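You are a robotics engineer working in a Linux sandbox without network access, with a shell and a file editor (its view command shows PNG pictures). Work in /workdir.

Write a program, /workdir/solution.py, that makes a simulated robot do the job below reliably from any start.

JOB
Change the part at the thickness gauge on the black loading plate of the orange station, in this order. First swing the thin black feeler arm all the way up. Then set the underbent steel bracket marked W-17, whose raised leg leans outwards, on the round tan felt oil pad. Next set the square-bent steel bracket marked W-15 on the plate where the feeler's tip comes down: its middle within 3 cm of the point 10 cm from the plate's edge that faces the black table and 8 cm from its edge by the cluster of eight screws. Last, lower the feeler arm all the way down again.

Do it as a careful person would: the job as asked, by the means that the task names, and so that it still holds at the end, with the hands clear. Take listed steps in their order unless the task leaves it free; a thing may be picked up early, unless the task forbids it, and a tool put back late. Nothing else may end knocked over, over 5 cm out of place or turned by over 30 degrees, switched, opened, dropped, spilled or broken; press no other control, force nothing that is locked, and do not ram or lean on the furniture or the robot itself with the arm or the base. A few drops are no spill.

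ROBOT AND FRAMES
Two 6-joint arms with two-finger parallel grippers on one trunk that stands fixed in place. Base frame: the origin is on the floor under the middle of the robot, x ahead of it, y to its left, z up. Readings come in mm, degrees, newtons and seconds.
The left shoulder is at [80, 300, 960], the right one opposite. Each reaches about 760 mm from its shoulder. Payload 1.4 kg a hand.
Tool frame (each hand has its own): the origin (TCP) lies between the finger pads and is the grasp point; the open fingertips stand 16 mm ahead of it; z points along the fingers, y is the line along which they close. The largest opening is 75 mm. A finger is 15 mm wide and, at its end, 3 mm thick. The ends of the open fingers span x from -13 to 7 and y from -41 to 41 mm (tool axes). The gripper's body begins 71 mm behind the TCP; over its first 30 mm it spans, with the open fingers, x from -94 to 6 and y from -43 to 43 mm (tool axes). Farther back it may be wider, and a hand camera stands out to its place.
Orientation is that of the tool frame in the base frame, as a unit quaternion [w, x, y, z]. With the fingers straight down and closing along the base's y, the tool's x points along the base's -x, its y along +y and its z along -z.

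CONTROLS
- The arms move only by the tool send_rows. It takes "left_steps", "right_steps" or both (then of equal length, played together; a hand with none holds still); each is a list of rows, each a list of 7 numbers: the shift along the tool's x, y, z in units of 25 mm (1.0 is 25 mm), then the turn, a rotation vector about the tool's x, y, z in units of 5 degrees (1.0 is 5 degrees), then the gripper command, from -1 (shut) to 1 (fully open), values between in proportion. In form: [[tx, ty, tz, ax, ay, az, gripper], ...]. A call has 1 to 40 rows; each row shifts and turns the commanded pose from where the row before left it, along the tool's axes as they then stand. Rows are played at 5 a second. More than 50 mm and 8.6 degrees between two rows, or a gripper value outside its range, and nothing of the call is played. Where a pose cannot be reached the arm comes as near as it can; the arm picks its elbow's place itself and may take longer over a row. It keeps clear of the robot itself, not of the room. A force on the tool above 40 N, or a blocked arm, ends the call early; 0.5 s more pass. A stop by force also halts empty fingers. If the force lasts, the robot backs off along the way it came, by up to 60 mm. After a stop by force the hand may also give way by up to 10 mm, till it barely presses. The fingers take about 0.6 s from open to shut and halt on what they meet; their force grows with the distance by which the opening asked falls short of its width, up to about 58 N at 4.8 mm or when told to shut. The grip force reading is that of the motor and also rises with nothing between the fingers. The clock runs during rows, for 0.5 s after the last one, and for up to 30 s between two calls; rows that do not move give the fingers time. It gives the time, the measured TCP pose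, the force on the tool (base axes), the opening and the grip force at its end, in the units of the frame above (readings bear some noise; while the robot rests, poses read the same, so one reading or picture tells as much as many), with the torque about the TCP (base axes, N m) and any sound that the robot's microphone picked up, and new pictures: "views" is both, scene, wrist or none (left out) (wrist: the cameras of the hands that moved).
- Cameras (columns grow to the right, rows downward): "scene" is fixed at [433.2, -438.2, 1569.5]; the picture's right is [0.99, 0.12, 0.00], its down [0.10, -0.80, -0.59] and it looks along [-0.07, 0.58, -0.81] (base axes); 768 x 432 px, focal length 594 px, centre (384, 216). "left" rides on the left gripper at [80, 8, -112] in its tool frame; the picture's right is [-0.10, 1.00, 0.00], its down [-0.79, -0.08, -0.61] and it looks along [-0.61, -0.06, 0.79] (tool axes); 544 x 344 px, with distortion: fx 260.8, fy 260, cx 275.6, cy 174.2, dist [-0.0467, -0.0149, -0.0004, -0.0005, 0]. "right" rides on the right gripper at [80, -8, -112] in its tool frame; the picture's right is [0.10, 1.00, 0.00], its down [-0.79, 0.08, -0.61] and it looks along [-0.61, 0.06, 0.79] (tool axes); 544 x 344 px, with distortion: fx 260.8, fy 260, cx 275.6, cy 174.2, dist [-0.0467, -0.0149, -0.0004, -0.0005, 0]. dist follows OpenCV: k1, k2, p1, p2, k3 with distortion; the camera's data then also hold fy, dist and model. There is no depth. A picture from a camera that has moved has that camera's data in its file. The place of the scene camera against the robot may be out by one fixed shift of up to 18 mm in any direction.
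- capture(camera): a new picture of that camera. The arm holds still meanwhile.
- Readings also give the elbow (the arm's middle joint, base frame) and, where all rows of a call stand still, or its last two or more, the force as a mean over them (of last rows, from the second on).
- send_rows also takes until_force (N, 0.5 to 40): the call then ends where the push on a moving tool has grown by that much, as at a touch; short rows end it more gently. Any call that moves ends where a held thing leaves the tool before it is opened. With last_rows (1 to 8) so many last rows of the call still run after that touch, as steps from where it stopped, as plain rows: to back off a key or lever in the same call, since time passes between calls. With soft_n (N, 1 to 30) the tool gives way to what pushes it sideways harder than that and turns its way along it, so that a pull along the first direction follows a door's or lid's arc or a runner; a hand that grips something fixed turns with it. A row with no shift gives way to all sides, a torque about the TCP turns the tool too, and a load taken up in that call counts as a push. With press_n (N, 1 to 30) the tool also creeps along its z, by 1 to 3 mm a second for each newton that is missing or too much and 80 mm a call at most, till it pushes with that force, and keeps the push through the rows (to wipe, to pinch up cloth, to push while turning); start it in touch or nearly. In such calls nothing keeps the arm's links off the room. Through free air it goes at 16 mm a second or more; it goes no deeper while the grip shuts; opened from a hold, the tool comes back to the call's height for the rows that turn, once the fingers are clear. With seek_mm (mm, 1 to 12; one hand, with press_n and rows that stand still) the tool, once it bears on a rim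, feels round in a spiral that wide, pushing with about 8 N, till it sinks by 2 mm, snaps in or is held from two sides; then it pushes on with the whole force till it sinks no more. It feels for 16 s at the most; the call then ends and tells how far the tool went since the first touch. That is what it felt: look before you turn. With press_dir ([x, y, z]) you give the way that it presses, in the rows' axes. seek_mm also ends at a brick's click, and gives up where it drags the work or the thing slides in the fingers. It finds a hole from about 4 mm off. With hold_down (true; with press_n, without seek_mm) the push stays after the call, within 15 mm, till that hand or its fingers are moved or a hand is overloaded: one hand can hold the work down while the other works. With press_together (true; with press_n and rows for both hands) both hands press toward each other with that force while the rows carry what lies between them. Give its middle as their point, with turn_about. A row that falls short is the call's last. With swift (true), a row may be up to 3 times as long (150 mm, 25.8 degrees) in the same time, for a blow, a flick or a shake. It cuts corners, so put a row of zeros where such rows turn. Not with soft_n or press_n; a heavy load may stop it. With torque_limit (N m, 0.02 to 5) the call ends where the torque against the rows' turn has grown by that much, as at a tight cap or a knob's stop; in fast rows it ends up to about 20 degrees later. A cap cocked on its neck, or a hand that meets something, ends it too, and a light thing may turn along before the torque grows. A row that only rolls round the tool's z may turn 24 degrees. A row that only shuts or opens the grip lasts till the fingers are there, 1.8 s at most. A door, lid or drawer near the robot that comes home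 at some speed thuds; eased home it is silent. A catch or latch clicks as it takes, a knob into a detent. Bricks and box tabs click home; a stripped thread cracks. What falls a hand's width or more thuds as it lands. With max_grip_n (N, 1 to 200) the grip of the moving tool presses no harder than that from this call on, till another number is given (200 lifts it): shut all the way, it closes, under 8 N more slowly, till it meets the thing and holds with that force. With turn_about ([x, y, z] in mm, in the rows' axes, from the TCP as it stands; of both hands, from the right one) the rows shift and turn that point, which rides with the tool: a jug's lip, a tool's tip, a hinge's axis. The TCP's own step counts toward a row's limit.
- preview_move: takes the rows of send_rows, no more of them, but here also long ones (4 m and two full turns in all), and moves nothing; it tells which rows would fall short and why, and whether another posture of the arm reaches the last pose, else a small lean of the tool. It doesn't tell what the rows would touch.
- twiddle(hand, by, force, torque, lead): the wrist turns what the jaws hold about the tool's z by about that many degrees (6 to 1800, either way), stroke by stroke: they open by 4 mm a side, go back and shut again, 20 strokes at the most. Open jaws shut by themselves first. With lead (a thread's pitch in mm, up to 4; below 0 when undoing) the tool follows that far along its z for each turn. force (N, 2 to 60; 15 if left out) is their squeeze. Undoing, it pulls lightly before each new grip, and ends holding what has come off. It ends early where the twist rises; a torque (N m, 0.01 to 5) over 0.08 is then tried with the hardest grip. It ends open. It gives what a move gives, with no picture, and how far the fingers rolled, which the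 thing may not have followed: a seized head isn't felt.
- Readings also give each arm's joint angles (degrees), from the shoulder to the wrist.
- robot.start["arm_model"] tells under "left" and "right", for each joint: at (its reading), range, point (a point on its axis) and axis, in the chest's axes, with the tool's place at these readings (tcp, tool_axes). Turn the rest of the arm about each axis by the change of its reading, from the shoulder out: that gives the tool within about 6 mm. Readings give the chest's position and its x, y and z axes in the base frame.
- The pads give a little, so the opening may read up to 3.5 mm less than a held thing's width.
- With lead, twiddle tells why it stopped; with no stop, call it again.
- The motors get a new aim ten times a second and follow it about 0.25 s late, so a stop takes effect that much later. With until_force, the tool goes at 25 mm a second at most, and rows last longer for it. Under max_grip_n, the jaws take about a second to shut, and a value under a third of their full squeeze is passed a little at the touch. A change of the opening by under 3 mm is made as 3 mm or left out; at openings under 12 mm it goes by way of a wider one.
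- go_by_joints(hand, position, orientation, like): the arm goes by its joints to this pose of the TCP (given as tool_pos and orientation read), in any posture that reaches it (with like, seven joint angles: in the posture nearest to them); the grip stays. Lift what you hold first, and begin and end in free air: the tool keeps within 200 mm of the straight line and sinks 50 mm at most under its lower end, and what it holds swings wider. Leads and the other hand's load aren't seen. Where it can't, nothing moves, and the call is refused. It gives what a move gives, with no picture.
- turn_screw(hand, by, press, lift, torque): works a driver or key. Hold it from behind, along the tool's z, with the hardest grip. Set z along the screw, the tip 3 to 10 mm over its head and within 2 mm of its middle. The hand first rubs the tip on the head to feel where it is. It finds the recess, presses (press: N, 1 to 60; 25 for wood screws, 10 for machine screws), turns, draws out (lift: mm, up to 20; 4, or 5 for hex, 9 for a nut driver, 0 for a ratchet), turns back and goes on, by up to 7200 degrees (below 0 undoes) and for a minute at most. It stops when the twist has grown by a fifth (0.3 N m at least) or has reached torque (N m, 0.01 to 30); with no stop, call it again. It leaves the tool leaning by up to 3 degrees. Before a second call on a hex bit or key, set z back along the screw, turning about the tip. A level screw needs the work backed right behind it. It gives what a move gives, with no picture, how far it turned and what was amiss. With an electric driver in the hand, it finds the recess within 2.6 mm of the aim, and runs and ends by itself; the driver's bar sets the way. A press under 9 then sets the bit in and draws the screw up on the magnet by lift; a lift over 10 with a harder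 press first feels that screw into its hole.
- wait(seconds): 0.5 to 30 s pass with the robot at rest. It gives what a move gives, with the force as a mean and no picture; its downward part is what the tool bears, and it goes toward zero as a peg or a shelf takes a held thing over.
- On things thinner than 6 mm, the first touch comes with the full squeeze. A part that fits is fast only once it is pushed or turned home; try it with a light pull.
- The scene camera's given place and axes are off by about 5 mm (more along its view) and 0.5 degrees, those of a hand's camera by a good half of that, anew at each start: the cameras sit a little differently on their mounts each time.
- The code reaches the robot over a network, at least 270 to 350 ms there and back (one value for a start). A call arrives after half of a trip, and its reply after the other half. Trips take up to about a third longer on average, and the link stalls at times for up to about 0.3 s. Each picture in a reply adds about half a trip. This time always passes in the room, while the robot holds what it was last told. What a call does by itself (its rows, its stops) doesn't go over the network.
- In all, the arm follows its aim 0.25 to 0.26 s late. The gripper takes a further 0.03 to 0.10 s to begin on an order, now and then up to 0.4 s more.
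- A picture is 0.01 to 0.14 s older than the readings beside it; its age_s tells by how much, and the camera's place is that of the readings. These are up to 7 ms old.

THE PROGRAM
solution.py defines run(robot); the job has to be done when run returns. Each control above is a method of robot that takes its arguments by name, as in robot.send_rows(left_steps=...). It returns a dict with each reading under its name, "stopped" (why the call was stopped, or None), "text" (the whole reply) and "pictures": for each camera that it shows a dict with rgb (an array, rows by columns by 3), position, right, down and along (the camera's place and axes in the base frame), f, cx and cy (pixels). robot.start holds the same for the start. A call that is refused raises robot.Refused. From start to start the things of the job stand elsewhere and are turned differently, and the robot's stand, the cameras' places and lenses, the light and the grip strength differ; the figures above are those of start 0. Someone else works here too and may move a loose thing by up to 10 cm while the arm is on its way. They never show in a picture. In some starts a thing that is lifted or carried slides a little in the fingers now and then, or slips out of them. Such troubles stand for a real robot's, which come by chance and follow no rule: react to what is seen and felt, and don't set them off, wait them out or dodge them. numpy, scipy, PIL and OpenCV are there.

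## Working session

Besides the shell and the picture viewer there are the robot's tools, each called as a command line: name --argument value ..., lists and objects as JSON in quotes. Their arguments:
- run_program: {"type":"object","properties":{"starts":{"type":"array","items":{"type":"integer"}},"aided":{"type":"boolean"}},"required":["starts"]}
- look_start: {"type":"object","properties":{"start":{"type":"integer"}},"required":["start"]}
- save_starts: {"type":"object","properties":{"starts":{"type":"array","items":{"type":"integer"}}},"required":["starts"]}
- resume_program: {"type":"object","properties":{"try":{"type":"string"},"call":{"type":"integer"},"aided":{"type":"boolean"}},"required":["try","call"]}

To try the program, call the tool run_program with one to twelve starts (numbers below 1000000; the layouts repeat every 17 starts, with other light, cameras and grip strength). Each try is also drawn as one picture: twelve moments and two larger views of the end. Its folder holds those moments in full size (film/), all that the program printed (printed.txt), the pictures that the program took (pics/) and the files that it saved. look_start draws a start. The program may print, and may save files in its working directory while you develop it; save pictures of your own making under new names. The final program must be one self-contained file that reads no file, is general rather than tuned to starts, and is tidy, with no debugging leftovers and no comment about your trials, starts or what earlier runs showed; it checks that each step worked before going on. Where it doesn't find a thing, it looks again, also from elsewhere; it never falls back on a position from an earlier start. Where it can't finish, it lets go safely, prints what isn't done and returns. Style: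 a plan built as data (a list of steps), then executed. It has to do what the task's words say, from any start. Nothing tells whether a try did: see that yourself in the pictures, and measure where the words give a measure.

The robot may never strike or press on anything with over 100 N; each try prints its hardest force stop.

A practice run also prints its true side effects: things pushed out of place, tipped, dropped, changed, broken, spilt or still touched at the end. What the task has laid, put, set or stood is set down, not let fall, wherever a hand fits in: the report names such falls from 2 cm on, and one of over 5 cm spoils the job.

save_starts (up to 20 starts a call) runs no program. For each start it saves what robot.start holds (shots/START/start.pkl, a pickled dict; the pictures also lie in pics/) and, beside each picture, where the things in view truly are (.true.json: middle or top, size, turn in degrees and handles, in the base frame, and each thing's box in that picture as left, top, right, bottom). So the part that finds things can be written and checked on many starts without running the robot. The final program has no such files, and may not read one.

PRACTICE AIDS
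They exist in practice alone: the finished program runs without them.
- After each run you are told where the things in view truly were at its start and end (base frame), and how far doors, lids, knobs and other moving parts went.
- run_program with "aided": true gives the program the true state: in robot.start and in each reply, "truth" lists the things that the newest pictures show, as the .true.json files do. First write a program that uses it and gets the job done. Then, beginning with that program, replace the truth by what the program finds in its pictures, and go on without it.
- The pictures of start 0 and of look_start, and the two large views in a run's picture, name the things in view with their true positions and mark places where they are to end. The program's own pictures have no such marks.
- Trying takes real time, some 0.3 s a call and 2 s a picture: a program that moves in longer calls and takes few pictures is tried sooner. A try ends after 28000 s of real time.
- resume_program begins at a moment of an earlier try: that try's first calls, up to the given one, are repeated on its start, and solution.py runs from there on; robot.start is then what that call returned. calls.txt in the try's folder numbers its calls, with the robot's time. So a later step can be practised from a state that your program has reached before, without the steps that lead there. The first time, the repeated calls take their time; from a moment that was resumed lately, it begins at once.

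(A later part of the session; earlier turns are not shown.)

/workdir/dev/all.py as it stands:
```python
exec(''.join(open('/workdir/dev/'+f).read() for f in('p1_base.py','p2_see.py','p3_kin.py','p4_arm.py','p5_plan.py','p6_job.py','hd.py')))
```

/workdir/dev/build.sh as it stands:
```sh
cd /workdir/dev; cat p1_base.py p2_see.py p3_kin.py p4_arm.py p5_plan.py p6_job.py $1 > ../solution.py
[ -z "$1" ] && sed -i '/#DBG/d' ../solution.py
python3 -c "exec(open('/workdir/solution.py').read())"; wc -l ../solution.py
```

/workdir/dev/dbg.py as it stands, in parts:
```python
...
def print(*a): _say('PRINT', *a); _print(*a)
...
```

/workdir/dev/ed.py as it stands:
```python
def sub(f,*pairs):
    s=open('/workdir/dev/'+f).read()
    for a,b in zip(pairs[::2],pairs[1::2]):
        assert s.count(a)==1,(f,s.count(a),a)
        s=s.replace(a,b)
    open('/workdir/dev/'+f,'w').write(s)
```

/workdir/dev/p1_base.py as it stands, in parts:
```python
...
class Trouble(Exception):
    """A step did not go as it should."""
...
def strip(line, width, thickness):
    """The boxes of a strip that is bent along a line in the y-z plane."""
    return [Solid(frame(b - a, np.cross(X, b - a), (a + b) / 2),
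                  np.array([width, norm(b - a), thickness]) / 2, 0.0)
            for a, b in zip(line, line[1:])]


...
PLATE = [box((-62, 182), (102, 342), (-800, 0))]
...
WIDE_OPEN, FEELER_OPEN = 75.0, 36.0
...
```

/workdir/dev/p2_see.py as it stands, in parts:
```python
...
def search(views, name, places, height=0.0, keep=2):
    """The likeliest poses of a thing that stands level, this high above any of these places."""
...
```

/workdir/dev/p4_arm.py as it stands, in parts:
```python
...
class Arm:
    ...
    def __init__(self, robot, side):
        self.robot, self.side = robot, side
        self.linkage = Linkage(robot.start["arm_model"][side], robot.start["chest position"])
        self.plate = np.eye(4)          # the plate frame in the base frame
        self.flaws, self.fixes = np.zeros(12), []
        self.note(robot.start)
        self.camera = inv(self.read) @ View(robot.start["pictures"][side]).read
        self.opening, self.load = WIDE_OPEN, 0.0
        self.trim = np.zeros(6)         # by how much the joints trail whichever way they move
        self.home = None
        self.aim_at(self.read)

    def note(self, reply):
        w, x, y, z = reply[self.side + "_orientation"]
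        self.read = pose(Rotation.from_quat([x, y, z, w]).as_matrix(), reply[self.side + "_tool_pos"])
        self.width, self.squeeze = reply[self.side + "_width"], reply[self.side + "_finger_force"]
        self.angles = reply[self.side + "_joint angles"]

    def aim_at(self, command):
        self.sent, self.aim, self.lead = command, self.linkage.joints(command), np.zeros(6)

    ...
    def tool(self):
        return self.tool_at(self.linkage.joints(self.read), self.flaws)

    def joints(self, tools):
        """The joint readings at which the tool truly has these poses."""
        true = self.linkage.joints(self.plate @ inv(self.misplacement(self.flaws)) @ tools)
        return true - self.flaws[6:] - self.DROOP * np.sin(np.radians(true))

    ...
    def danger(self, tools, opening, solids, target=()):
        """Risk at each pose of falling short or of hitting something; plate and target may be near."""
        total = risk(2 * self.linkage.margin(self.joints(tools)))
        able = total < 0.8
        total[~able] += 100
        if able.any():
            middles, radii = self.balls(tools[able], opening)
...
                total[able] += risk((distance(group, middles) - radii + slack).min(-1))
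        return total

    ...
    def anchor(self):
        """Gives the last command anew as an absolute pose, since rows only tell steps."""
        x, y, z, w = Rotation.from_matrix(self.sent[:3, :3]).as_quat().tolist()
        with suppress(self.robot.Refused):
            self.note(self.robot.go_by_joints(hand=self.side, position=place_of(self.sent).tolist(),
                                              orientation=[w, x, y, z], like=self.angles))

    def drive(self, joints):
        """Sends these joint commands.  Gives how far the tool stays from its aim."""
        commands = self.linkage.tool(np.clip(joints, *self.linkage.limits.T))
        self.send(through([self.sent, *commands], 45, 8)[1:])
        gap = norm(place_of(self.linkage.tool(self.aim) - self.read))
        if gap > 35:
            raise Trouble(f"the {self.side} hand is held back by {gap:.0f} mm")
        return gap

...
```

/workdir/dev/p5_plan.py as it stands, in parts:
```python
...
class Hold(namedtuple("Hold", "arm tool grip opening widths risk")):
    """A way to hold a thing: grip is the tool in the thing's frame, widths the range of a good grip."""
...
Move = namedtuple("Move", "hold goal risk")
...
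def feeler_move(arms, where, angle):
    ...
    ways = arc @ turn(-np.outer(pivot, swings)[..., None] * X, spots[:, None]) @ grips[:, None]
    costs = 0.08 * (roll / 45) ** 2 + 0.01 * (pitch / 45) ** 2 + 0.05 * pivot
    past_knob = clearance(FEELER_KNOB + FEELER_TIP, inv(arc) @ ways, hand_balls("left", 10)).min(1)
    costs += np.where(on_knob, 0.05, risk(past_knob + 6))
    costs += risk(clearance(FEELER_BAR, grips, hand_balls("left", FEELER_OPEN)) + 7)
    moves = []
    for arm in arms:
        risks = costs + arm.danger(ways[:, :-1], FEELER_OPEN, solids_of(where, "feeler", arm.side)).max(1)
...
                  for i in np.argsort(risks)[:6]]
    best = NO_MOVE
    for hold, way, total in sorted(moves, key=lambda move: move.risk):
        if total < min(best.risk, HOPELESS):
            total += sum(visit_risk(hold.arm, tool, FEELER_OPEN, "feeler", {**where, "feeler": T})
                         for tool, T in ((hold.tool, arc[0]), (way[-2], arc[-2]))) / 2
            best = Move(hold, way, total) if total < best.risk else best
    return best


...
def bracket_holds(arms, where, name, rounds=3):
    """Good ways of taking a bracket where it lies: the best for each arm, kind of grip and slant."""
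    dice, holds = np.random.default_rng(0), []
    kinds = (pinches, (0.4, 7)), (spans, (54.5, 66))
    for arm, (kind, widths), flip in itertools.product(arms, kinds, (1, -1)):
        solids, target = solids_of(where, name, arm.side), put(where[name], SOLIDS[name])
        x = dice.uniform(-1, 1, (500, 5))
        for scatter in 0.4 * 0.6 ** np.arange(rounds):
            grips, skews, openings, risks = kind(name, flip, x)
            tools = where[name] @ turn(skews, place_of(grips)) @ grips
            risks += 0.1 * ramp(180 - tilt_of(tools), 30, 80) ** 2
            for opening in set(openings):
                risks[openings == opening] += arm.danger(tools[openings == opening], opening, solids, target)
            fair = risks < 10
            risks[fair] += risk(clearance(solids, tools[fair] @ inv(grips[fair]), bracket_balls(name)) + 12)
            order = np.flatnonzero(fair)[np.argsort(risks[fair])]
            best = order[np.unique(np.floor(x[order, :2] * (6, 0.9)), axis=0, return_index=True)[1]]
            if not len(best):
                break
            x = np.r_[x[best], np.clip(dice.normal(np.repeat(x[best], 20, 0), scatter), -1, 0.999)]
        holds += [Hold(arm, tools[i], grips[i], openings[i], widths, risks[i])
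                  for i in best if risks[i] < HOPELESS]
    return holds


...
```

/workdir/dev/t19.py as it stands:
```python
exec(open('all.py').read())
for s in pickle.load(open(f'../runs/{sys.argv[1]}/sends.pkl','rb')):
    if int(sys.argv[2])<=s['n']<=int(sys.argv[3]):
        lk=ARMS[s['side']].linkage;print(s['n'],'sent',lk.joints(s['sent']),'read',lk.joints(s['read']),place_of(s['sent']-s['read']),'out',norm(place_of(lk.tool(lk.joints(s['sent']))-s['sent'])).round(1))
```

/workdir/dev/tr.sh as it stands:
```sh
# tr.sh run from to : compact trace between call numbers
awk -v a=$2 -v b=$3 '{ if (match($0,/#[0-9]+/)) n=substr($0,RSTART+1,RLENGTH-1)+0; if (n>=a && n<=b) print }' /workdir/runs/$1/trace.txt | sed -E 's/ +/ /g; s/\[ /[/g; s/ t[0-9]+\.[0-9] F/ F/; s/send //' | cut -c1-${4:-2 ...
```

run_program --starts '[103,105,116,109,108,102,104,111,112,101,114,100]' --aided true

```text
start 103: the program ran to its end; ended at 201 s after 100 calls; force stops 0; side effects: none; picture: runs/011_start103/film.png
truly, at the start (base frame, mm): thickness feeler arm middle [583.0, -76.0, 808.0], turned to -0.0 degrees (shut 0.0, open 40.0); underbent steel bracket middle [493.0, 59.0, 817.0], turned -164.0 degrees; felt oil pad middle [565.0, 158.0, 809.0], turned 148.0 degrees; steel angle bracket middle [631.0, 55.0, 820.0], turned -47.0 degrees; thickness feeler spot top [506.0, 25.0, 800.0], turned 45.0 degrees; thin steel cover plate middle [767.0, -343.0, 761.0], turned 41.0 degrees; wide jaw gripper middle [193.0, 663.0, 735.0], turned 45.0 degrees
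truly, at the end (base frame, mm): thickness feeler arm middle [583.0, -77.0, 810.0], turned to 0.5 degrees (shut 0.0, open 40.0); underbent steel bracket middle [563.0, 153.0, 836.0], turned 150.0 degrees; felt oil pad middle [565.0, 158.0, 809.0], turned 148.0 degrees; steel angle bracket middle [533.0, 1.0, 820.0], turned -5.0 degrees; thickness feeler spot top [506.0, 25.0, 800.0], turned 45.0 degrees
truly, parts that move: thickness feeler arm turns from 0 (shut) to 40 (open) degrees: -0 at the start, -0 to 40 on the way, 0.5 at the end
Step: swing the feeler arm all the way up
Step: set W-17 on the oil pad
Step: set W-15 at the gauge
Step: lower the feeler arm all the way
The job is done.

start 105: the program ran to its end; ended at 327 s after 149 calls; force stops 0; side effects: none; picture: runs/011_start105/film.png
truly, at the start (base frame, mm): thickness feeler arm middle [547.0, -112.0, 808.0], turned to -0.0 degrees (shut 0.0, open 40.0); underbent steel bracket middle [430.0, 31.0, 817.0], turned 88.0 degrees; felt oil pad middle [564.0, 87.0, 809.0], turned -144.0 degrees; steel angle bracket middle [609.0, 2.0, 820.0], turned -47.0 degrees; thickness feeler spot top [470.0, -11.0, 800.0], turned 45.0 degrees; thin steel cover plate middle [732.0, -378.0, 761.0], turned 41.0 degrees; third sensor pin middle [508.0, -652.0, 767.0], slid to -0.0 (shut 0.0, open 0.0); wide jaw gripper middle [158.0, 627.0, 735.0], turned 45.0 degrees
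truly, at the end (base frame, mm): thickness feeler arm middle [548.0, -112.0, 810.0], turned to 0.5 degrees (shut 0.0, open 40.0); underbent steel bracket middle [557.0, 89.0, 836.0], turned 76.0 degrees; felt oil pad middle [564.0, 87.0, 809.0], turned -144.0 degrees; steel angle bracket middle [496.0, -35.0, 820.0], turned -15.0 degrees; thickness feeler spot top [470.0, -11.0, 800.0], turned 45.0 degrees
truly, parts that move: thickness feeler arm turns from 0 (shut) to 40 (open) degrees: -0 at the start, -0 to 40 on the way, 0.5 at the end; third sensor pin slides from 0 (shut) to 0 (open) mm: -0 at the start, -0 to -0 on the way, -0 at the end
Step: swing the feeler arm all the way up
Step: set W-17 on the oil pad
Trouble: something on the plate has been moved
Step: set W-17 on the oil pad
Step: set W-15 at the gauge
Step: set W-15 at the gauge
Step: lower the feeler arm all the way
The job is done.

start 116: the program ran to its end; ended at 236 s after 115 calls; force stops 0; side effects: none; picture: runs/011_start116/film.png
truly, at the start (base frame, mm): thickness feeler arm middle [547.0, -112.0, 808.0], turned to -0.0 degrees (shut 0.0, open 40.0); underbent steel bracket middle [429.0, 33.0, 817.0], turned -98.0 degrees; felt oil pad middle [549.0, 105.0, 809.0], turned 45.0 degrees; steel angle bracket middle [632.0, 6.0, 820.0], turned -30.0 degrees; thickness feeler spot top [470.0, -11.0, 800.0], turned 45.0 degrees; thin steel cover plate middle [732.0, -378.0, 761.0], turned 41.0 degrees; third sensor pin middle [508.0, -652.0, 767.0], slid to -0.0 (shut 0.0, open 0.0); wide jaw gripper middle [158.0, 627.0, 735.0], turned 45.0 degrees
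truly, at the end (base frame, mm): thickness feeler arm middle [548.0, -112.0, 810.0], turned to 0.5 degrees (shut 0.0, open 40.0); underbent steel bracket middle [547.0, 106.0, 836.0], turned 62.0 degrees; felt oil pad middle [549.0, 105.0, 809.0], turned 45.0 degrees; steel angle bracket middle [498.0, -34.0, 820.0], turned -5.0 degrees; thickness feeler spot top [470.0, -11.0, 800.0], turned 45.0 degrees
truly, parts that move: thickness feeler arm turns from 0 (shut) to 40 (open) degrees: -0 at the start, -0 to 40 on the way, 0.5 at the end; third sensor pin slides from 0 (shut) to 0 (open) mm: -0 at the start, -0 to -0 on the way, -0 at the end
Step: swing the feeler arm all the way up
Step: set W-17 on the oil pad
Step: set W-15 at the gauge
Step: set W-15 at the gauge
Step: lower the feeler arm all the way
The job is done.

start 109: the program ran to its end; ended at 202 s after 102 calls; force stops 0; side effects: none; picture: runs/011_start109/film.png
truly, at the start (base frame, mm): thickness feeler arm middle [547.0, -112.0, 808.0], turned to -0.0 degrees (shut 0.0, open 40.0); underbent steel bracket middle [470.0, 4.0, 817.0], turned -88.0 degrees; felt oil pad middle [546.0, 99.0, 809.0], turned -60.0 degrees; steel angle bracket middle [588.0, -19.0, 820.0], turned 29.0 degrees; thickness feeler spot top [470.0, -11.0, 800.0], turned 45.0 degrees; thin steel cover plate middle [732.0, -378.0, 761.0], turned 41.0 degrees; third sensor pin middle [508.0, -652.0, 767.0], slid to -0.0 (shut 0.0, open 0.0); wide jaw gripper middle [158.0, 627.0, 735.0], turned 45.0 degrees
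truly, at the end (base frame, mm): thickness feeler arm middle [548.0, -112.0, 810.0], turned to 0.5 degrees (shut 0.0, open 40.0); underbent steel bracket middle [548.0, 105.0, 836.0], turned -13.0 degrees; felt oil pad middle [546.0, 99.0, 809.0], turned -60.0 degrees; steel angle bracket middle [494.0, -34.0, 820.0], turned -14.0 degrees; thickness feeler spot top [470.0, -11.0, 800.0], turned 45.0 degrees
truly, parts that move: thickness feeler arm turns from 0 (shut) to 40 (open) degrees: -0 at the start, -0 to 40 on the way, 0.5 at the end; third sensor pin slides from 0 (shut) to 0 (open) mm: -0 at the start, -0 to -0 on the way, -0 at the end
Step: swing the feeler arm all the way up
Step: set W-17 on the oil pad
Step: set W-15 at the gauge
Step: lower the feeler arm all the way
The job is done.

start 108: the program ran to its end; ended at 194 s after 96 calls; force stops 0; side effects: none; picture: runs/011_start108/film.png
truly, at the start (base frame, mm): thickness feeler arm middle [547.0, -112.0, 808.0], turned to -0.0 degrees (shut 0.0, open 40.0); underbent steel bracket middle [489.0, 6.0, 817.0], turned -141.0 degrees; felt oil pad middle [546.0, 102.0, 809.0], turned 152.0 degrees; steel angle bracket middle [607.0, -27.0, 820.0], turned -19.0 degrees; thickness feeler spot top [470.0, -11.0, 800.0], turned 45.0 degrees; thin steel cover plate middle [732.0, -378.0, 761.0], turned 41.0 degrees; third sensor pin middle [508.0, -652.0, 767.0], slid to -0.0 (shut 0.0, open 0.0)
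truly, at the end (base frame, mm): thickness feeler arm middle [548.0, -112.0, 810.0], turned to 0.5 degrees (shut 0.0, open 40.0); underbent steel bracket middle [552.0, 106.0, 836.0], turned -76.0 degrees; felt oil pad middle [546.0, 102.0, 809.0], turned 152.0 degrees; steel angle bracket middle [497.0, -36.0, 820.0], turned -6.0 degrees; thickness feeler spot top [470.0, -11.0, 800.0], turned 45.0 degrees
truly, parts that move: thickness feeler arm turns from 0 (shut) to 40 (open) degrees: -0 at the start, -0 to 40 on the way, 0.5 at the end; third sensor pin slides from 0 (shut) to 0 (open) mm: -0 at the start, -0 to -0 on the way, -0 at the end
Step: swing the feeler arm all the way up
Step: set W-17 on the oil pad
Step: set W-15 at the gauge
Step: lower the feeler arm all the way
The job is done.

start 102: the program ran to its end; ended at 228 s after 108 calls; force stops 0; side effects: none; picture: runs/011_start102/film.png
truly, at the start (base frame, mm): thickness feeler arm middle [547.0, -112.0, 808.0], turned to -0.0 degrees (shut 0.0, open 40.0); underbent steel bracket middle [447.0, 32.0, 817.0], turned -178.0 degrees; felt oil pad middle [529.0, 116.0, 809.0], turned 123.0 degrees; steel angle bracket middle [595.0, -35.0, 820.0], turned 87.0 degrees; thickness feeler spot top [470.0, -11.0, 800.0], turned 45.0 degrees; thin steel cover plate middle [732.0, -378.0, 761.0], turned 41.0 degrees; third sensor pin middle [508.0, -652.0, 767.0], slid to -0.0 (shut 0.0, open 0.0)
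truly, at the end (base frame, mm): thickness feeler arm middle [548.0, -112.0, 810.0], turned to 0.5 degrees (shut 0.0, open 40.0); underbent steel bracket middle [528.0, 110.0, 836.0], turned 164.0 degrees; felt oil pad middle [529.0, 116.0, 809.0], turned 123.0 degrees; steel angle bracket middle [494.0, -37.0, 820.0], turned -15.0 degrees; thickness feeler spot top [470.0, -11.0, 800.0], turned 45.0 degrees
truly, parts that move: thickness feeler arm turns from 0 (shut) to 40 (open) degrees: -0 at the start, -0 to 40 on the way, 0.5 at the end; third sensor pin slides from 0 (shut) to 0 (open) mm: -0 at the start, -0 to -0 on the way, -0 at the end
Step: swing the feeler arm all the way up
Step: set W-17 on the oil pad
Step: set W-15 at the gauge
Trouble: something on the plate has been moved
Step: set W-15 at the gauge
Step: lower the feeler arm all the way
The job is done.

start 104: the program ran to its end; ended at 223 s after 111 calls; force stops 0; side effects: none; picture: runs/011_start104/film.png
truly, at the start (base frame, mm): thickness feeler arm middle [512.0, -76.0, 808.0], turned to -0.0 degrees (shut 0.0, open 40.0); underbent steel bracket middle [501.0, 7.0, 817.0], turned -42.0 degrees; felt oil pad middle [463.0, 132.0, 809.0], turned 128.0 degrees; steel angle bracket middle [576.0, 45.0, 820.0], turned 144.0 degrees; thickness feeler spot top [435.0, 25.0, 800.0], turned 45.0 degrees; thin steel cover plate middle [697.0, -343.0, 761.0], turned 41.0 degrees; third sensor pin middle [473.0, -616.0, 767.0], slid to -0.0 (shut 0.0, open 0.0); degreaser pad middle [815.0, -260.0, 776.0], turned 45.0 degrees; thick steel cover plate middle [795.0, -449.0, 761.0], turned 50.0 degrees
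truly, at the end (base frame, mm): thickness feeler arm middle [512.0, -77.0, 810.0], turned to 0.5 degrees (shut 0.0, open 40.0); underbent steel bracket middle [463.0, 136.0, 836.0], turned 32.0 degrees; felt oil pad middle [463.0, 132.0, 809.0], turned 128.0 degrees; steel angle bracket middle [449.0, 6.0, 820.0], turned 44.0 degrees; thickness feeler spot top [435.0, 25.0, 800.0], turned 45.0 degrees
truly, parts that move: thickness feeler arm turns from 0 (shut) to 40 (open) degrees: -0 at the start, -0 to 40 on the way, 0.5 at the end; third sensor pin slides from 0 (shut) to 0 (open) mm: -0 at the start, -0 to -0 on the way, -0 at the end
Step: swing the feeler arm all the way up
Trouble: the left hand stopped: out of reach
Step: set W-17 on the oil pad
Step: set W-15 at the gauge
Trouble: something on the plate has been moved
Step: set W-15 at the gauge
Step: lower the feeler arm all the way
The job is done.

start 111: the program ran to its end; ended at 203 s after 101 calls; force stops 0; side effects: none; picture: runs/011_start111/film.png
truly, at the start (base frame, mm): thickness feeler arm middle [547.0, -112.0, 808.0], turned to -0.0 degrees (shut 0.0, open 40.0); underbent steel bracket middle [461.0, 4.0, 817.0], turned 45.0 degrees; felt oil pad middle [544.0, 92.0, 809.0], turned -90.0 degrees; steel angle bracket middle [571.0, -65.0, 820.0], turned 9.0 degrees; thickness feeler spot top [470.0, -11.0, 800.0], turned 45.0 degrees; thin steel cover plate middle [732.0, -378.0, 761.0], turned 41.0 degrees; third sensor pin middle [508.0, -652.0, 767.0], slid to -0.0 (shut 0.0, open 0.0); wide jaw gripper middle [158.0, 627.0, 735.0], turned 45.0 degrees
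truly, at the end (base frame, mm): thickness feeler arm middle [548.0, -112.0, 810.0], turned to 0.5 degrees (shut 0.0, open 40.0); underbent steel bracket middle [542.0, 93.0, 836.0], turned 60.0 degrees; felt oil pad middle [544.0, 92.0, 809.0], turned -90.0 degrees; steel angle bracket middle [494.0, -29.0, 820.0], turned 5.0 degrees; thickness feeler spot top [470.0, -11.0, 800.0], turned 45.0 degrees
truly, parts that move: thickness feeler arm turns from 0 (shut) to 40 (open) degrees: -0 at the start, -0 to 40 on the way, 0.5 at the end; third sensor pin slides from 0 (shut) to 0 (open) mm: -0 at the start, -0 to -0 on the way, -0 at the end
Step: swing the feeler arm all the way up
Step: set W-17 on the oil pad
Step: set W-15 at the gauge
Step: lower the feeler arm all the way
The job is done.

start 112: the program ran to its end; ended at 197 s after 95 calls; force stops 0; side effects: none; picture: runs/011_start112/film.png
truly, at the start (base frame, mm): thickness feeler arm middle [516.0, 308.0, 808.0], turned to -0.0 degrees (shut 0.0, open 40.0); underbent steel bracket middle [430.0, 346.0, 817.0], turned 91.0 degrees; felt oil pad middle [322.0, 453.0, 809.0], turned -13.0 degrees; steel angle bracket middle [462.0, 453.0, 820.0], turned 85.0 degrees; thickness feeler spot top [390.0, 325.0, 800.0], turned 90.0 degrees
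truly, at the end (base frame, mm): thickness feeler arm middle [517.0, 308.0, 810.0], turned to 0.5 degrees (shut 0.0, open 40.0); underbent steel bracket middle [317.0, 451.0, 836.0], turned 135.0 degrees; felt oil pad middle [322.0, 453.0, 809.0], turned -13.0 degrees; steel angle bracket middle [420.0, 328.0, 820.0], turned -40.0 degrees; thickness feeler spot top [390.0, 325.0, 800.0], turned 90.0 degrees
truly, parts that move: thickness feeler arm turns from 0 (shut) to 40 (open) degrees: -0 at the start, -0 to 40 on the way, 0.5 at the end
Step: swing the feeler arm all the way up
Step: set W-17 on the oil pad
Step: set W-15 at the gauge
Step: lower the feeler arm all the way
The job is done.

start 101: the program ran to its end; ended at 192 s after 95 calls; force stops 0; side effects: none; picture: runs/011_start101/film.png
truly, at the start (base frame, mm): thickness feeler arm middle [516.0, 258.0, 808.0], turned to -0.0 degrees (shut 0.0, open 40.0); underbent steel bracket middle [391.0, 300.0, 817.0], turned -99.0 degrees; felt oil pad middle [334.0, 403.0, 809.0], turned -81.0 degrees; steel angle bracket middle [504.0, 362.0, 820.0], turned 118.0 degrees; thickness feeler spot top [390.0, 275.0, 800.0], turned 90.0 degrees
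truly, at the end (base frame, mm): thickness feeler arm middle [517.0, 258.0, 810.0], turned to 0.5 degrees (shut 0.0, open 40.0); underbent steel bracket middle [336.0, 408.0, 836.0], turned -15.0 degrees; felt oil pad middle [334.0, 403.0, 809.0], turned -81.0 degrees; steel angle bracket middle [416.0, 273.0, 820.0], turned 90.0 degrees; thickness feeler spot top [390.0, 275.0, 800.0], turned 90.0 degrees
truly, parts that move: thickness feeler arm turns from 0 (shut) to 40 (open) degrees: -0 at the start, -0 to 40 on the way, 0.5 at the end
Step: swing the feeler arm all the way up
Step: set W-17 on the oil pad
Step: set W-15 at the gauge
Step: lower the feeler arm all the way
The job is done.

start 114: the program ran to its end; ended at 193 s after 95 calls; force stops 0; side effects: none; picture: runs/011_start114/film.png
truly, at the start (base frame, mm): thickness feeler arm middle [547.0, -112.0, 808.0], turned to -0.0 degrees (shut 0.0, open 40.0); underbent steel bracket middle [448.0, 8.0, 817.0], turned -32.0 degrees; felt oil pad middle [545.0, 76.0, 809.0], turned -38.0 degrees; steel angle bracket middle [581.0, -55.0, 820.0], turned 39.0 degrees; thickness feeler spot top [470.0, -11.0, 800.0], turned 45.0 degrees; thin steel cover plate middle [732.0, -378.0, 761.0], turned 41.0 degrees; third sensor pin middle [508.0, -652.0, 767.0], slid to -0.0 (shut 0.0, open 0.0); wide jaw gripper middle [158.0, 627.0, 735.0], turned 45.0 degrees
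truly, at the end (base frame, mm): thickness feeler arm middle [548.0, -112.0, 810.0], turned to 0.5 degrees (shut 0.0, open 40.0); underbent steel bracket middle [544.0, 76.0, 836.0], turned 60.0 degrees; felt oil pad middle [545.0, 76.0, 809.0], turned -38.0 degrees; steel angle bracket middle [497.0, -35.0, 820.0], turned -15.0 degrees; thickness feeler spot top [470.0, -11.0, 800.0], turned 45.0 degrees
truly, parts that move: thickness feeler arm turns from 0 (shut) to 40 (open) degrees: -0 at the start, -0 to 40 on the way, 0.5 at the end; third sensor pin slides from 0 (shut) to 0 (open) mm: -0 at the start, -0 to -0 on the way, -0 at the end
Step: swing the feeler arm all the way up
Step: set W-17 on the oil pad
Step: set W-15 at the gauge
Step: lower the feeler arm all the way
The job is done.

start 100: the program ran to its end; ended at 212 s after 106 calls; force stops 0; side effects: none; picture: runs/011_start100/film.png
truly, at the start (base frame, mm): thickness feeler arm middle [547.0, -112.0, 808.0], turned to -0.0 degrees (shut 0.0, open 40.0); underbent steel bracket middle [434.0, 8.0, 817.0], turned -109.0 degrees; felt oil pad middle [538.0, 83.0, 809.0], turned -81.0 degrees; steel angle bracket middle [607.0, -21.0, 820.0], turned 139.0 degrees; thickness feeler spot top [470.0, -11.0, 800.0], turned 45.0 degrees; thin steel cover plate middle [732.0, -378.0, 761.0], turned 41.0 degrees; third sensor pin middle [508.0, -652.0, 767.0], slid to -0.0 (shut 0.0, open 0.0)
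truly, at the end (base frame, mm): thickness feeler arm middle [548.0, -112.0, 810.0], turned to 0.5 degrees (shut 0.0, open 40.0); underbent steel bracket middle [537.0, 85.0, 836.0], turned 1.0 degrees; felt oil pad middle [538.0, 83.0, 809.0], turned -81.0 degrees; steel angle bracket middle [480.0, -43.0, 820.0], turned 105.0 degrees; thickness feeler spot top [470.0, -11.0, 800.0], turned 45.0 degrees
truly, parts that move: thickness feeler arm turns from 0 (shut) to 40 (open) degrees: -0 at the start, -0 to 40 on the way, 0.5 at the end; third sensor pin slides from 0 (shut) to 0 (open) mm: -0 at the start, -0 to -0 on the way, -0 at the end
Step: swing the feeler arm all the way up
Step: set W-17 on the oil pad
Step: set W-15 at the gauge
Step: lower the feeler arm all the way
The job is done.
```

```bash
cd /workdir/dev; bash tr.sh 011_start104 13 27 150 | grep -v "LOCATE"; cat > scan.py <<'E'
import re,sys,glob,numpy as np
def vec(s): return np.array([float(x) for x in s.split()])
for f in sorted(sum([glob.glob(f'../runs/{a}*/trace.txt') for a in sys.argv[1:]],[])):
    out=[];n=0
    for l in open(f):
        m=re.search(r'#(\d+)',l);n=m.group(1) if m else n
        if m:=re.search(r'miss \[([^]]*)\]',l):
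            if np.linalg.norm(vec(m[1]))>(14 if re.search(r'true -?[\d.]+\]',l) else 8): out.append(f'#{n} miss {vec(m[1]).round()}')
        if m:=re.search(r'in hand (\S+) \[([^]]*)\].*true \[([^]]*)\] z(\S+).*slid \[([^]]*)\] \[([^]]*)\] q(\S+)',l):
            e=vec(m[2])-np.r_[vec(m[3]),float(m[4])]
            if np.linalg.norm(e)>7.5 or np.linalg.norm(vec(m[5]))>9 or np.linalg.norm(vec(m[6]))>9 or float(m[7])<0.35: out.append(f'#{n} inhand err {e} slid {vec(m[5]).round()} {vec(m[6]).round()} q{m[7]}')
        if m:=re.search(r'TAKE (\S+) (.)\S+ risk (\S+) open (\d+)',l):
            if float(m[3])>0.25 or int(m[4])>50 or int(m[4])==0: out.append(f'#{n} {m[1]} {m[2]} r{m[3]} o{m[4]}')
        if m:=re.search(r'jump \[([^]]*)\]',l):
            if np.linalg.norm(vec(m[1]))>5 and int(n)>13: out.append(f'#{n} jump {vec(m[1]).round()}')
        if 'LOCATE' in l:
            for m in re.finditer(r'(pad|W-1.) \[([^]]*)\][^|]*q(\S+)/[^|]*true \[([^]]*)\]',l):
                e=np.linalg.norm(vec(m[2])[:2]-vec(m[4]))
                if e>4 or float(m[3])<0.27: out.append(f'#{n} loc {m[1]} e{e:.0f} q{m[3]}')
        if 'heard' in l or 'sound' in l: out.append(f'#{n} '+l.strip()[-40:])
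    print(f[8:-10],'; '.join(out).replace('. ',' ').replace('.]',']'),l.strip())
E
python3 scan.py 011
```

```text
PRINT Step: swing the feeler arm all the way up
TAKE feeler left risk 0.11 open 36 tilt 51 skew [-0 0 0] at [0 217 36] cpu 7
 #14 l n19 F[-3.5, 2.9, 0.1] w36.0 g0.1 
 move l to [-0 240 111] miss [-1.2 1.3 -1.3] [0.6 -0.1 -0 ] q[-36 17 99 19 -7 6] 
 #15 fix l n9.9 jump [-0.1 1 -1.6] 0.4 rest 0.1
 #16 l n6 F[-2.7, 2.0, 0.4] w36.0 g0.0 
 move l to [0 208 91] miss [-1.2 -0.2 0.4] [0.3 0.1 -0.1] q[-36 25 95 14 -8 7] 
 #17 fix l n8.9 jump [-0.2 0.1 0 ] 0.2 rest 0.0
 moved False
 #20 l n12 F[-0.4, -0.8, 1.0] w36.0 g0.0 
 move l to [0 218 34] miss [-0.3 2.3 -0.2] [-0.2 -0.1 -0.1] q[-36 30 102 1 -8 7] [true -0.0]
 #21 l n3 F[-0.8, -0.4, 1.4] w17.8 g14.5 
 #22 l n24 F[-6.2, 7.6, -1.7] w17.9 g14.4 
 move l to [0 110 162] miss [0 13.7 -8.6] [3.5 0.3 0.1] q[-38 53 26 63 -6 6] [true 40.0]
 #23 l n3 F[1.4, -1.1, 0.4] w35.8 g0.1 
PRINT Trouble: the left hand stopped: out of reach
 #24 l n3 F[1.5, -1.2, 0.3] w35.8 g0.1 
 #25 l n9 F[5.8, -4.7, 1.6] w35.8 g0.1 
 move l to [1 173 187] miss [-0.9 -17.8 -1.7] [-0.3 0.1 0.2] q[-37 37 46 63 -6 7] 
 #26 l n21 F[0.4, -2.2, 0.6] w35.8 g0.1 
 move l to [4 490 264] miss [-2.1 -14.1 1.9] [-1.6 -0.2 0.1] q[-26 -23 93 84 -6 9] 
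 #27 go_b l n0 F[1.7, -2.5, 3.1] w35.8 g0.1 
011_start100 #22 miss [ -8  12 -18] cpu 39
011_start101 #13 feeler l r0.39 o36; #22 miss [  3  15 -16]; #29 W-17 l r0.36 o75 cpu 39
011_start102 #56 W-15 r r0.20 o56 cpu 52
011_start103 #57 W-15 l r0.28 o32; #68 inhand err [5 0 7] slid [ 4 -2  0] [ 0  3 -1] q0.50 cpu 39
011_start104 #22 miss [ 0 14 -9]; #25 miss [ -1 -18  -2]; #26 miss [ -2 -14   2]; #31 miss [4 7 3]; #97 jump [ 1 -4  7] cpu 50
011_start105 #31 jump [5 2 1]; #67 loc W-17 e1 q0.23; #73 loc W-17 e1 q0.25; #73 W-15 r r0.16 o0; #82 miss [ 9  2 -0]; #89 loc W-17 e1 q0.20; #95 loc W-17 e1 q0.25; #121 loc W-17 e1 q0.24; #127 loc W-17 e1 q0.26; #143 loc W-17 e1 q0.20; #149 loc W-17 e1 q0.23 cpu 94
011_start108 #29 W-17 l r0.36 o75; #43 jump [-5 -3  2] cpu 41
011_start109  cpu 39
011_start111  cpu 39
011_start112 #22 miss [-0 14 -7] cpu 39
011_start114  cpu 41
011_start116 #55 W-15 r r0.18 o0; #65 miss [ 5 -7  0] cpu 46
```

```bash
cd /workdir/dev; python3 t19.py 011_start104 20 27; cat > ../solution.py <<'E'
def run(robot):
    def show(r): print([l for l in r['text'].split('\n') if not l.startswith(('right','chest','left_ft','left_el','left_or','left_fi'))])
    show(robot.start)
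    for k in range(2): show(robot.send_rows(left_steps=[[0,0,0,0,0,0,2*36/75-1]]*3))
E
```

```text
20 sent [-35.4  30.9 102.3   0.2  -8.5   7.4] read [-35.6  30.  102.4   0.5  -8.2   7.1] [ 0.3  1.4 -6. ] out 0.0
21 sent [-35.4  30.9 102.3   0.2  -8.5   7.4] read [-35.5  30.2 102.4   0.5  -8.4   7.2] [-0.   0.7 -5. ] out 0.0
22 sent [-38.2  53.5  25.   63.2  -5.3   5.9] read [-37.9  52.4  26.7  65.9  -5.6   6.5] [  9.7 -11.6   3.8] out 0.0
24 sent [-37.7  52.1  27.2  66.   -5.8   6.7] read [-37.7  52.1  27.2  66.   -5.8   6.7] [0. 0. 0.] out 0.0
25 sent [-36.7  36.8  46.   62.   -6.6   7.6] read [-37.3  42.4  37.3  65.4  -6.    6.7] [-10.   14.1   3.8] out 0.0
26 sent [-25.1 -24.7  94.3  83.4  -6.2   9.8] read [-27.2 -21.9  92.3  81.7  -5.1   7.5] [-11.7  13.4  -3.1] out 0.0
```

resume_program --try "011_start104" --call 22 --aided true

```text
start 104: the program ran to its end; ended at 46 s after 2 calls; force stops 0; side effects: none; picture: runs/012_start104/film.png
truly, at the start (base frame, mm): thickness feeler arm middle [512.0, -76.0, 808.0], turned to -0.0 degrees (shut 0.0, open 40.0); underbent steel bracket middle [501.0, 7.0, 817.0], turned -42.0 degrees; felt oil pad middle [463.0, 132.0, 809.0], turned 128.0 degrees; steel angle bracket middle [576.0, 45.0, 820.0], turned 144.0 degrees; thickness feeler spot top [435.0, 25.0, 800.0], turned 45.0 degrees; thin steel cover plate middle [697.0, -343.0, 761.0], turned 41.0 degrees; third sensor pin middle [473.0, -616.0, 767.0], slid to -0.0 (shut 0.0, open 0.0); degreaser pad middle [815.0, -260.0, 776.0], turned 45.0 degrees; thick steel cover plate middle [795.0, -449.0, 761.0], turned 50.0 degrees
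truly, at the end (base frame, mm): thickness feeler arm middle [550.0, -115.0, 871.0], turned to 39.7 degrees (shut 0.0, open 40.0); underbent steel bracket middle [501.0, 7.0, 817.0], turned -42.0 degrees; felt oil pad middle [463.0, 132.0, 809.0], turned 128.0 degrees; steel angle bracket middle [576.0, 45.0, 820.0], turned 144.0 degrees; thickness feeler spot top [435.0, 25.0, 800.0], turned 45.0 degrees; thin steel cover plate middle [697.0, -343.0, 761.0], turned 41.0 degrees; degreaser pad middle [815.0, -260.0, 776.0], turned 45.0 degrees
truly, parts that move: thickness feeler arm turns from 0 (shut) to 40 (open) degrees: -0 at the start, -0 to 40 on the way, 39.7 at the end; third sensor pin slides from 0 (shut) to 0 (open) mm: -0 at the start, -0 to -0 on the way, -0 at the end
['t: 43.1', 'left_tool_pos: [510.1, -64.0, 947.4]', 'left_contact_force: [-6.8, 6.4, -1.9]', 'left_width: 17.9', 'left_joint angles: [37.8, 52.4, 0.0, 40.4, 52.2, 84.3, -6.4]', "left joints allow a turn about the tool's z of: [110.0, -120.0]"]
['t: 44.7', 'left_tool_pos: [509.2, -61.9, 946.8]', 'left_contact_force: [0.8, -0.3, 0.5]', 'left_mean force: [1.62, -0.98, 0.69]', 'left_width: 35.8', 'left_joint angles: [37.7, 52.2, 0.0, 40.7, 52.4, 84.2, -6.7]', "left hand out of reach, approached as far as the arm can: row 1 (row 1: the arm can't take that pose from this posture; short by 0.0 mm and 3.0 degrees)", "left joints allow a turn about the tool's z of: [110.0, -120.0]"]
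['t: 46.1', 'left_tool_pos: [509.2, -61.9, 946.8]', 'left_contact_force: [0.1, -0.5, 0.6]', 'left_mean force: [0.89, -0.37, 0.55]', 'left_width: 35.8', 'left_joint angles: [37.7, 52.2, 0.0, 40.7, 52.4, 84.2, -6.7]', "left joints allow a turn about the tool's z of: [110.0, -120.0]"]
```

```bash
cd /workdir/dev; cat > ../solution.py <<'E'
def run(robot):
    def show(r):
        print([l for l in r['text'].split('\n') if not l.startswith(('right','chest','left_ft','left_el','left_or','left_fi','left joints','left_me'))]); return r
    def go(r):
        try: return show(robot.go_by_joints(hand='left',position=r['left_tool_pos'],orientation=r['left_orientation'],like=r['left_joint angles']))
        except robot.Refused as e: print('refused',e)
    g=2*36/75-1
    r=show(robot.send_rows(left_steps=[[0,0,0,0,0,0,g]]*3))
    go(r)
    show(robot.send_rows(left_steps=[[0,0,-0.4,0,0,0,g]]*5))
    show(robot.send_rows(left_steps=[[0,0,0.4,0,0,0,g]]*5))
E
```

```text
(no output)
```

resume_program --try "011_start104" --call 22 --aided true

```text
start 104: the program ran to its end; ended at 50 s after 4 calls; force stops 0; side effects: none; picture: runs/013_start104/film.png
truly, at the start (base frame, mm): thickness feeler arm middle [512.0, -76.0, 808.0], turned to -0.0 degrees (shut 0.0, open 40.0); underbent steel bracket middle [501.0, 7.0, 817.0], turned -42.0 degrees; felt oil pad middle [463.0, 132.0, 809.0], turned 128.0 degrees; steel angle bracket middle [576.0, 45.0, 820.0], turned 144.0 degrees; thickness feeler spot top [435.0, 25.0, 800.0], turned 45.0 degrees; thin steel cover plate middle [697.0, -343.0, 761.0], turned 41.0 degrees; third sensor pin middle [473.0, -616.0, 767.0], slid to -0.0 (shut 0.0, open 0.0); degreaser pad middle [815.0, -260.0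, 776.0], turned 45.0 degrees; thick steel cover plate middle [795.0, -449.0, 761.0], turned 50.0 degrees
truly, at the end (base frame, mm): thickness feeler arm middle [550.0, -115.0, 871.0], turned to 39.7 degrees (shut 0.0, open 40.0); underbent steel bracket middle [501.0, 7.0, 817.0], turned -42.0 degrees; felt oil pad middle [463.0, 132.0, 809.0], turned 128.0 degrees; steel angle bracket middle [576.0, 45.0, 820.0], turned 144.0 degrees; thickness feeler spot top [435.0, 25.0, 800.0], turned 45.0 degrees; thin steel cover plate middle [697.0, -343.0, 761.0], turned 41.0 degrees; degreaser pad middle [815.0, -260.0, 776.0], turned 45.0 degrees
truly, parts that move: thickness feeler arm turns from 0 (shut) to 40 (open) degrees: -0 at the start, -0 to 40 on the way, 39.7 at the end; third sensor pin slides from 0 (shut) to 0 (open) mm: -0 at the start, -0 to -0 on the way, -0 at the end
['t: 44.7', 'left_tool_pos: [509.2, -61.9, 946.8]', 'left_contact_force: [0.8, -0.3, 0.5]', 'left_width: 35.8', 'left_joint angles: [37.7, 52.2, 0.0, 40.7, 52.4, 84.2, -6.7]', "left hand out of reach, approached as far as the arm can: row 1 (row 1: the arm can't take that pose from this posture; short by 0.0 mm and 3.0 degrees)"]
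['t: 45.8', 'left_tool_pos: [509.2, -61.5, 947.4]', 'left_contact_force: [0.9, -1.4, 0.2]', 'left_width: 35.8', 'left_joint angles: [37.7, 52.2, 0.0, 40.6, 52.6, 84.2, -6.7]']
['t: 47.6', 'left_tool_pos: [492.4, -43.7, 981.5]', 'left_contact_force: [5.5, -4.4, 0.8]', 'left_width: 35.8', 'left_joint angles: [37.3, 44.8, 0.0, 46.0, 54.6, 84.1, -6.9]']
['t: 49.4', 'left_tool_pos: [506.7, -58.7, 950.2]', 'left_contact_force: [-6.1, 5.4, -1.5]', 'left_width: 35.8', 'left_joint angles: [37.6, 51.2, 0.0, 41.5, 52.9, 84.2, -6.7]']
```

resume_program --try "011_start104" --call 20 --aided true

```text
start 104: the program ran to its end; ended at 41 s after 4 calls; force stops 0; side effects: none; picture: runs/014_start104/film.png
truly, at the start (base frame, mm): thickness feeler arm middle [512.0, -76.0, 808.0], turned to -0.0 degrees (shut 0.0, open 40.0); underbent steel bracket middle [501.0, 7.0, 817.0], turned -42.0 degrees; felt oil pad middle [463.0, 132.0, 809.0], turned 128.0 degrees; steel angle bracket middle [576.0, 45.0, 820.0], turned 144.0 degrees; thickness feeler spot top [435.0, 25.0, 800.0], turned 45.0 degrees; thin steel cover plate middle [697.0, -343.0, 761.0], turned 41.0 degrees; third sensor pin middle [473.0, -616.0, 767.0], slid to -0.0 (shut 0.0, open 0.0); degreaser pad middle [815.0, -260.0, 776.0], turned 45.0 degrees; thick steel cover plate middle [795.0, -449.0, 761.0], turned 50.0 degrees
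truly, at the end (base frame, mm): thickness feeler arm middle [512.0, -76.0, 808.0], turned to -0.0 degrees (shut 0.0, open 40.0); underbent steel bracket middle [501.0, 7.0, 817.0], turned -42.0 degrees; felt oil pad middle [463.0, 132.0, 809.0], turned 128.0 degrees; steel angle bracket middle [576.0, 45.0, 820.0], turned 144.0 degrees; thickness feeler spot top [435.0, 25.0, 800.0], turned 45.0 degrees; thin steel cover plate middle [697.0, -343.0, 761.0], turned 41.0 degrees
truly, parts that move: thickness feeler arm turns from 0 (shut) to 40 (open) degrees: -0 at the start, -0 to -0 on the way, -0 at the end; third sensor pin slides from 0 (shut) to 0 (open) mm: -0 at the start, -0 to -0 on the way, -0 at the end
['t: 36.0', 'left_tool_pos: [442.8, 3.1, 823.4]', 'left_contact_force: [-0.8, 0.3, 1.5]', 'left_width: 36.0', 'left_joint angles: [35.6, 30.0, 0.0, 116.1, -13.2, 81.8, -7.1]']
['t: 37.1', 'left_tool_pos: [442.4, 2.6, 823.6]', 'left_contact_force: [-0.7, 0.0, -0.2]', 'left_width: 36.0', 'left_joint angles: [35.7, 30.0, 0.0, 116.1, -13.2, 81.9, -7.1]']
['t: 38.9', 'left_tool_pos: [418.8, 27.4, 855.9]', 'left_contact_force: [3.3, -3.2, -1.5]', 'left_width: 36.0', 'left_joint angles: [34.8, 19.4, 0.0, 123.3, -9.9, 81.4, -7.5]']
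['t: 40.7', 'left_tool_pos: [440.5, 6.6, 823.2]', 'left_contact_force: [-5.3, 2.8, 1.1]', 'left_width: 36.0', 'left_joint angles: [35.4, 29.5, 0.0, 116.7, -12.7, 81.6, -7.4]']
```

```bash
cd /workdir/dev; cat > /tmp/e.py <<'E'
from ed import sub
sub('p4_arm.py','''                self.aim_at(self.read)
                raise Trouble(f"the {self.side} hand stopped: {reply['stopped'] or 'out of reach'}")
        self.sent = commands[-1]
''','''                self.aim_at(self.read)
                self.anchor()
                if reply["stopped"]:
                    raise Trouble(reply["stopped"])
                return
        self.sent = commands[-1]
''','''            for group, slack in ((solids, np.maximum(4 - radii / 2, 0)), (PLATE, 7 - radii / 4), (target, 7)):
''','''            slacks = np.maximum(4 - radii / 2, 0), 7 - radii / 4, 7
            for group, slack in zip((solids, PLATE, target), slacks):
''','''        x, y, z, w = Rotation.from_matrix(self.sent[:3, :3]).as_quat().tolist()
''','''        self.sent = self.linkage.tool(np.clip(self.linkage.joints(self.sent), *self.linkage.limits.T))
        x, y, z, w = Rotation.from_matrix(self.sent[:3, :3]).as_quat().tolist()
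''','is held back by {gap:.0f} mm','stays {gap:.0f} mm from its aim')
sub('p5_plan.py','''        moves += [Move(Hold(arm, ways[i, 0], grips[i], FEELER_OPEN, (5, 28), risks[i]), ways[i, 1:], risks[i])
                  for i in np.argsort(risks)[:6]]
''','''        for i in np.argsort(risks)[:6]:
            hold = Hold(arm, ways[i, 0], grips[i], FEELER_OPEN, (5, 28), risks[i])
            moves.append(Move(hold, ways[i, 1:], risks[i]))
''','''                risks[openings == opening] += arm.danger(tools[openings == opening], opening, solids, target)
''','''                these = openings == opening
                risks[these] += arm.danger(tools[these], opening, solids, target)
''')
E
PYTHONPATH=. python3 /tmp/e.py; bash build.sh; sed -n '/the arms$/,/choosing grips/p' ../solution.py | sed -n '54,215p'; python3 - <<'E'
import ast,re
s=open('/workdir/solution.py').read();t=ast.parse(s)
names=[n.name for n in ast.walk(t) if isinstance(n,(ast.FunctionDef,ast.ClassDef))]+[n.id for n in ast.walk(t) if isinstance(n,ast.Name) and isinstance(n.ctx,ast.Store)]+[n.attr for n in ast.walk(t) if isinstance(n,ast.Attribute) and isinstance(n.ctx,ast.Store)]+[a.asname or a.name for n in ast.walk(t) if isinstance(n,(ast.Import,ast.ImportFrom)) for a in n.names]
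print('unused',[n for n in set(names) if len(re.findall(r'\b'+n+r'\b',s))<2])
print([m.start() for m in re.finditer(r'\n\n\n\n|[^\n]\n\n?# -----| +\n',s)], len(s))
E
```

```text
1382 ../solution.py
        below = (joints - self.limits[:, 0]) * (1, 1, 0.4, 1, 1, 1)
        return np.minimum(below, self.limits[:, 1] - joints).min(-1)


def risk(room):
    """How likely this much room is too little."""
    return np.exp(np.minimum(-np.asarray(room) / 4, 5))


class Arm:
    """Moves a hand's true place, rather than its read place, along poses in the plate frame."""

    FRICTION = np.array([0.25, 0.55, 0.45, 0.4, 0.37, 0.35])    # degrees by which each joint trails
    STIFFNESS = np.array([80, 80, 80, 14, 14, 14]) * 1e3        # N mm per radian
    DROOP = np.array([0, 0.45, 0, 0, 0, 0])                     # degrees, unseen by the motors
    # Usual size of the flaws: shift and turn of the plate frame, and the offset of each joint.
    FLAWS = np.array([14, 14, 4, 0.4, 0.4, 0.4, 0.5, 0.5, 0.5, 2, 1.5, 1.5])

    def __init__(self, robot, side):
        self.robot, self.side = robot, side
        self.linkage = Linkage(robot.start["arm_model"][side], robot.start["chest position"])
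        self.plate = np.eye(4)          # the plate frame in the base frame
        self.flaws, self.fixes = np.zeros(12), []
        self.note(robot.start)
        self.camera = inv(self.read) @ View(robot.start["pictures"][side]).read
        self.opening, self.load = WIDE_OPEN, 0.0
        self.trim = np.zeros(6)         # by how much the joints trail whichever way they move
        self.home = None
        self.aim_at(self.read)

    def note(self, reply):
        w, x, y, z = reply[self.side + "_orientation"]
        self.read = pose(Rotation.from_quat([x, y, z, w]).as_matrix(), reply[self.side + "_tool_pos"])
        self.width, self.squeeze = reply[self.side + "_width"], reply[self.side + "_finger_force"]
        self.angles = reply[self.side + "_joint angles"]

    def aim_at(self, command):
        self.sent, self.aim, self.lead = command, self.linkage.joints(command), np.zeros(6)

    def find_fingers(self, views):
        """Corrects the camera's pose on the hand by where its pictures show the open fingers."""
        for view in views:
            view.pose = self.camera
        fingers = refine(views, LOOKS["fingers"], shift, (2.5, 2.5, 2.5), (2, 1.5, 1, 0.7, 0.5, 0.5))
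        self.camera = inv(fingers.pose) @ self.camera

    def tool_at(self, joints, flaws):
        """Where the tool truly is at these joint readings."""
        true = joints + flaws[6:] + self.DROOP * np.sin(np.radians(joints))
        return self.misplacement(flaws) @ inv(self.plate) @ self.linkage.tool(true)

    @staticmethod
    def misplacement(flaws):
        return shift(flaws[:3]) @ turn(flaws[3:6], PLATE_MIDDLE)

    @property
    def tool(self):
        return self.tool_at(self.linkage.joints(self.read), self.flaws)

    def joints(self, tools):
        """The joint readings at which the tool truly has these poses."""
        true = self.linkage.joints(self.plate @ inv(self.misplacement(self.flaws)) @ tools)
        return true - self.flaws[6:] - self.DROOP * np.sin(np.radians(true))

    def correct(self, tool, weight):
        """Takes note of where the tool truly is, and fits the arm's flaws to all such notes."""
        self.fixes = [fix for fix in self.fixes if apart(fix[1], tool) > 25]
        self.fixes.append((self.linkage.joints(self.read), tool, weight))
        joints, tools, weights = map(np.array, zip(*self.fixes))
        weights[-1] *= 2

        def misfit(flaws):
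            model = self.tool_at(joints, flaws)
            errors = np.c_[place_of(model - tools) / 0.8, turn_of(model @ inv(tools)) / 0.15]
            return np.r_[(errors * weights[:, None]).ravel(), flaws / self.FLAWS]

        self.flaws = least_squares(misfit, self.flaws, method="lm").x

    def balls(self, tools, opening):
        """Hand, wrist and forearm at these poses, as balls."""
        fore, wrist, _ = self.linkage.links(self.linkage.joints(self.plate @ tools))
        parts = [(tools, hand_balls(self.side, round(opening))),
                 (inv(self.plate) @ wrist, WRIST_BALLS), (inv(self.plate) @ fore, FOREARM_BALLS)]
        return (np.concatenate([apply(T, balls[:, :3]) for T, balls in parts], -2),
                np.concatenate([balls[:, 3] for _, balls in parts]))

    def danger(self, tools, opening, solids, target=()):
        """Risk at each pose of falling short or of hitting something; plate and target may be near."""
        total = risk(2 * self.linkage.margin(self.joints(tools)))
        able = total < 0.8
        total[~able] += 100
        if able.any():
            middles, radii = self.balls(tools[able], opening)
            slacks = np.maximum(4 - radii / 2, 0), 7 - radii / 4, 7
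            for group, slack in zip((solids, PLATE, target), slacks):
                total[able] += risk((distance(group, middles) - radii + slack).min(-1))
        return total

    def send(self, commands, rest=1, **options):
        """Plays these commanded poses (base frame), then stands still for some rows."""
        commands = np.array([self.sent, *commands, *[commands[-1]] * rest])
        steps = inv(commands[:-1]) @ commands[1:]
        grip = np.full(len(steps), 2 * self.opening / WIDE_OPEN - 1)
        rows = np.c_[place_of(steps) / 25, turn_of(steps) / 5, grip].tolist()
        for first in range(0, len(rows), 40):
            reply = self.robot.send_rows(**{self.side + "_steps": rows[first:first + 40]}, **options)
            self.note(reply)
            if reply["stopped"] or "short by" in reply["text"]:
                self.aim_at(self.read)
                self.anchor()
                if reply["stopped"]:
                    raise Trouble(reply["stopped"])
                return
        self.sent = commands[-1]

    def anchor(self):
        """Gives the last command anew as an absolute pose, since rows only tell steps."""
        self.sent = self.linkage.tool(np.clip(self.linkage.joints(self.sent), *self.linkage.limits.T))
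        x, y, z, w = Rotation.from_matrix(self.sent[:3, :3]).as_quat().tolist()
        with suppress(self.robot.Refused):
            self.note(self.robot.go_by_joints(hand=self.side, position=place_of(self.sent).tolist(),
                                              orientation=[w, x, y, z], like=self.angles))

    def drive(self, joints):
        """Sends these joint commands.  Gives how far the tool stays from its aim."""
        commands = self.linkage.tool(np.clip(joints, *self.linkage.limits.T))
        self.send(through([self.sent, *commands], 45, 8)[1:])
        gap = norm(place_of(self.linkage.tool(self.aim) - self.read))
        if gap > 35:
            raise Trouble(f"the {self.side} hand stays {gap:.0f} mm from its aim")
        return gap

    def move(self, poses, mm=6.0, within=np.inf):
        """Goes through these poses by `mm` a row, ahead of the joints' friction and sag."""
        aims = self.joints(through([self.tool, *poses], mm, min(mm / 2, 6))[1:])
        aims = np.clip(aims, *self.linkage.limits.T)
        leads = []
        for aim in aims:
            self.lead = np.clip(self.lead + 2 * (aim - self.aim), -self.FRICTION, self.FRICTION)
            self.aim = aim
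            leads.append(self.lead)
        heights = self.linkage.tool(aims[:, None] + np.eye(7, 6))[..., 2, 3]
        levers = (heights[:, :6] - heights[:, 6:]) / np.radians(1)
        commands = aims + leads + self.trim + np.degrees(self.load * levers / self.STIFFNESS)
        gap, command = self.drive(commands), commands[-1]
        if self.squeeze < 3:
            self.trim = np.clip(self.trim + 0.35 * (self.aim - self.linkage.joints(self.read)), -1, 1)
        for _ in range(3):
            if gap < within:
                break
            miss = self.aim - self.linkage.joints(self.read)
            lead = np.where(abs(miss) > 0.12, np.sign(miss) * self.FRICTION, self.lead)
            command, self.lead = command + miss + 0.8 * (lead - self.lead), lead
            gap = self.drive([command])

    def set_fingers(self, opening, **options):
        self.opening = opening
        self.send([self.sent], rest=2, **options)


# ---------------------------------------------------------------- choosing grips and paths
unused ['run', 'yaw_of']
[11102, 24305] 66311
```

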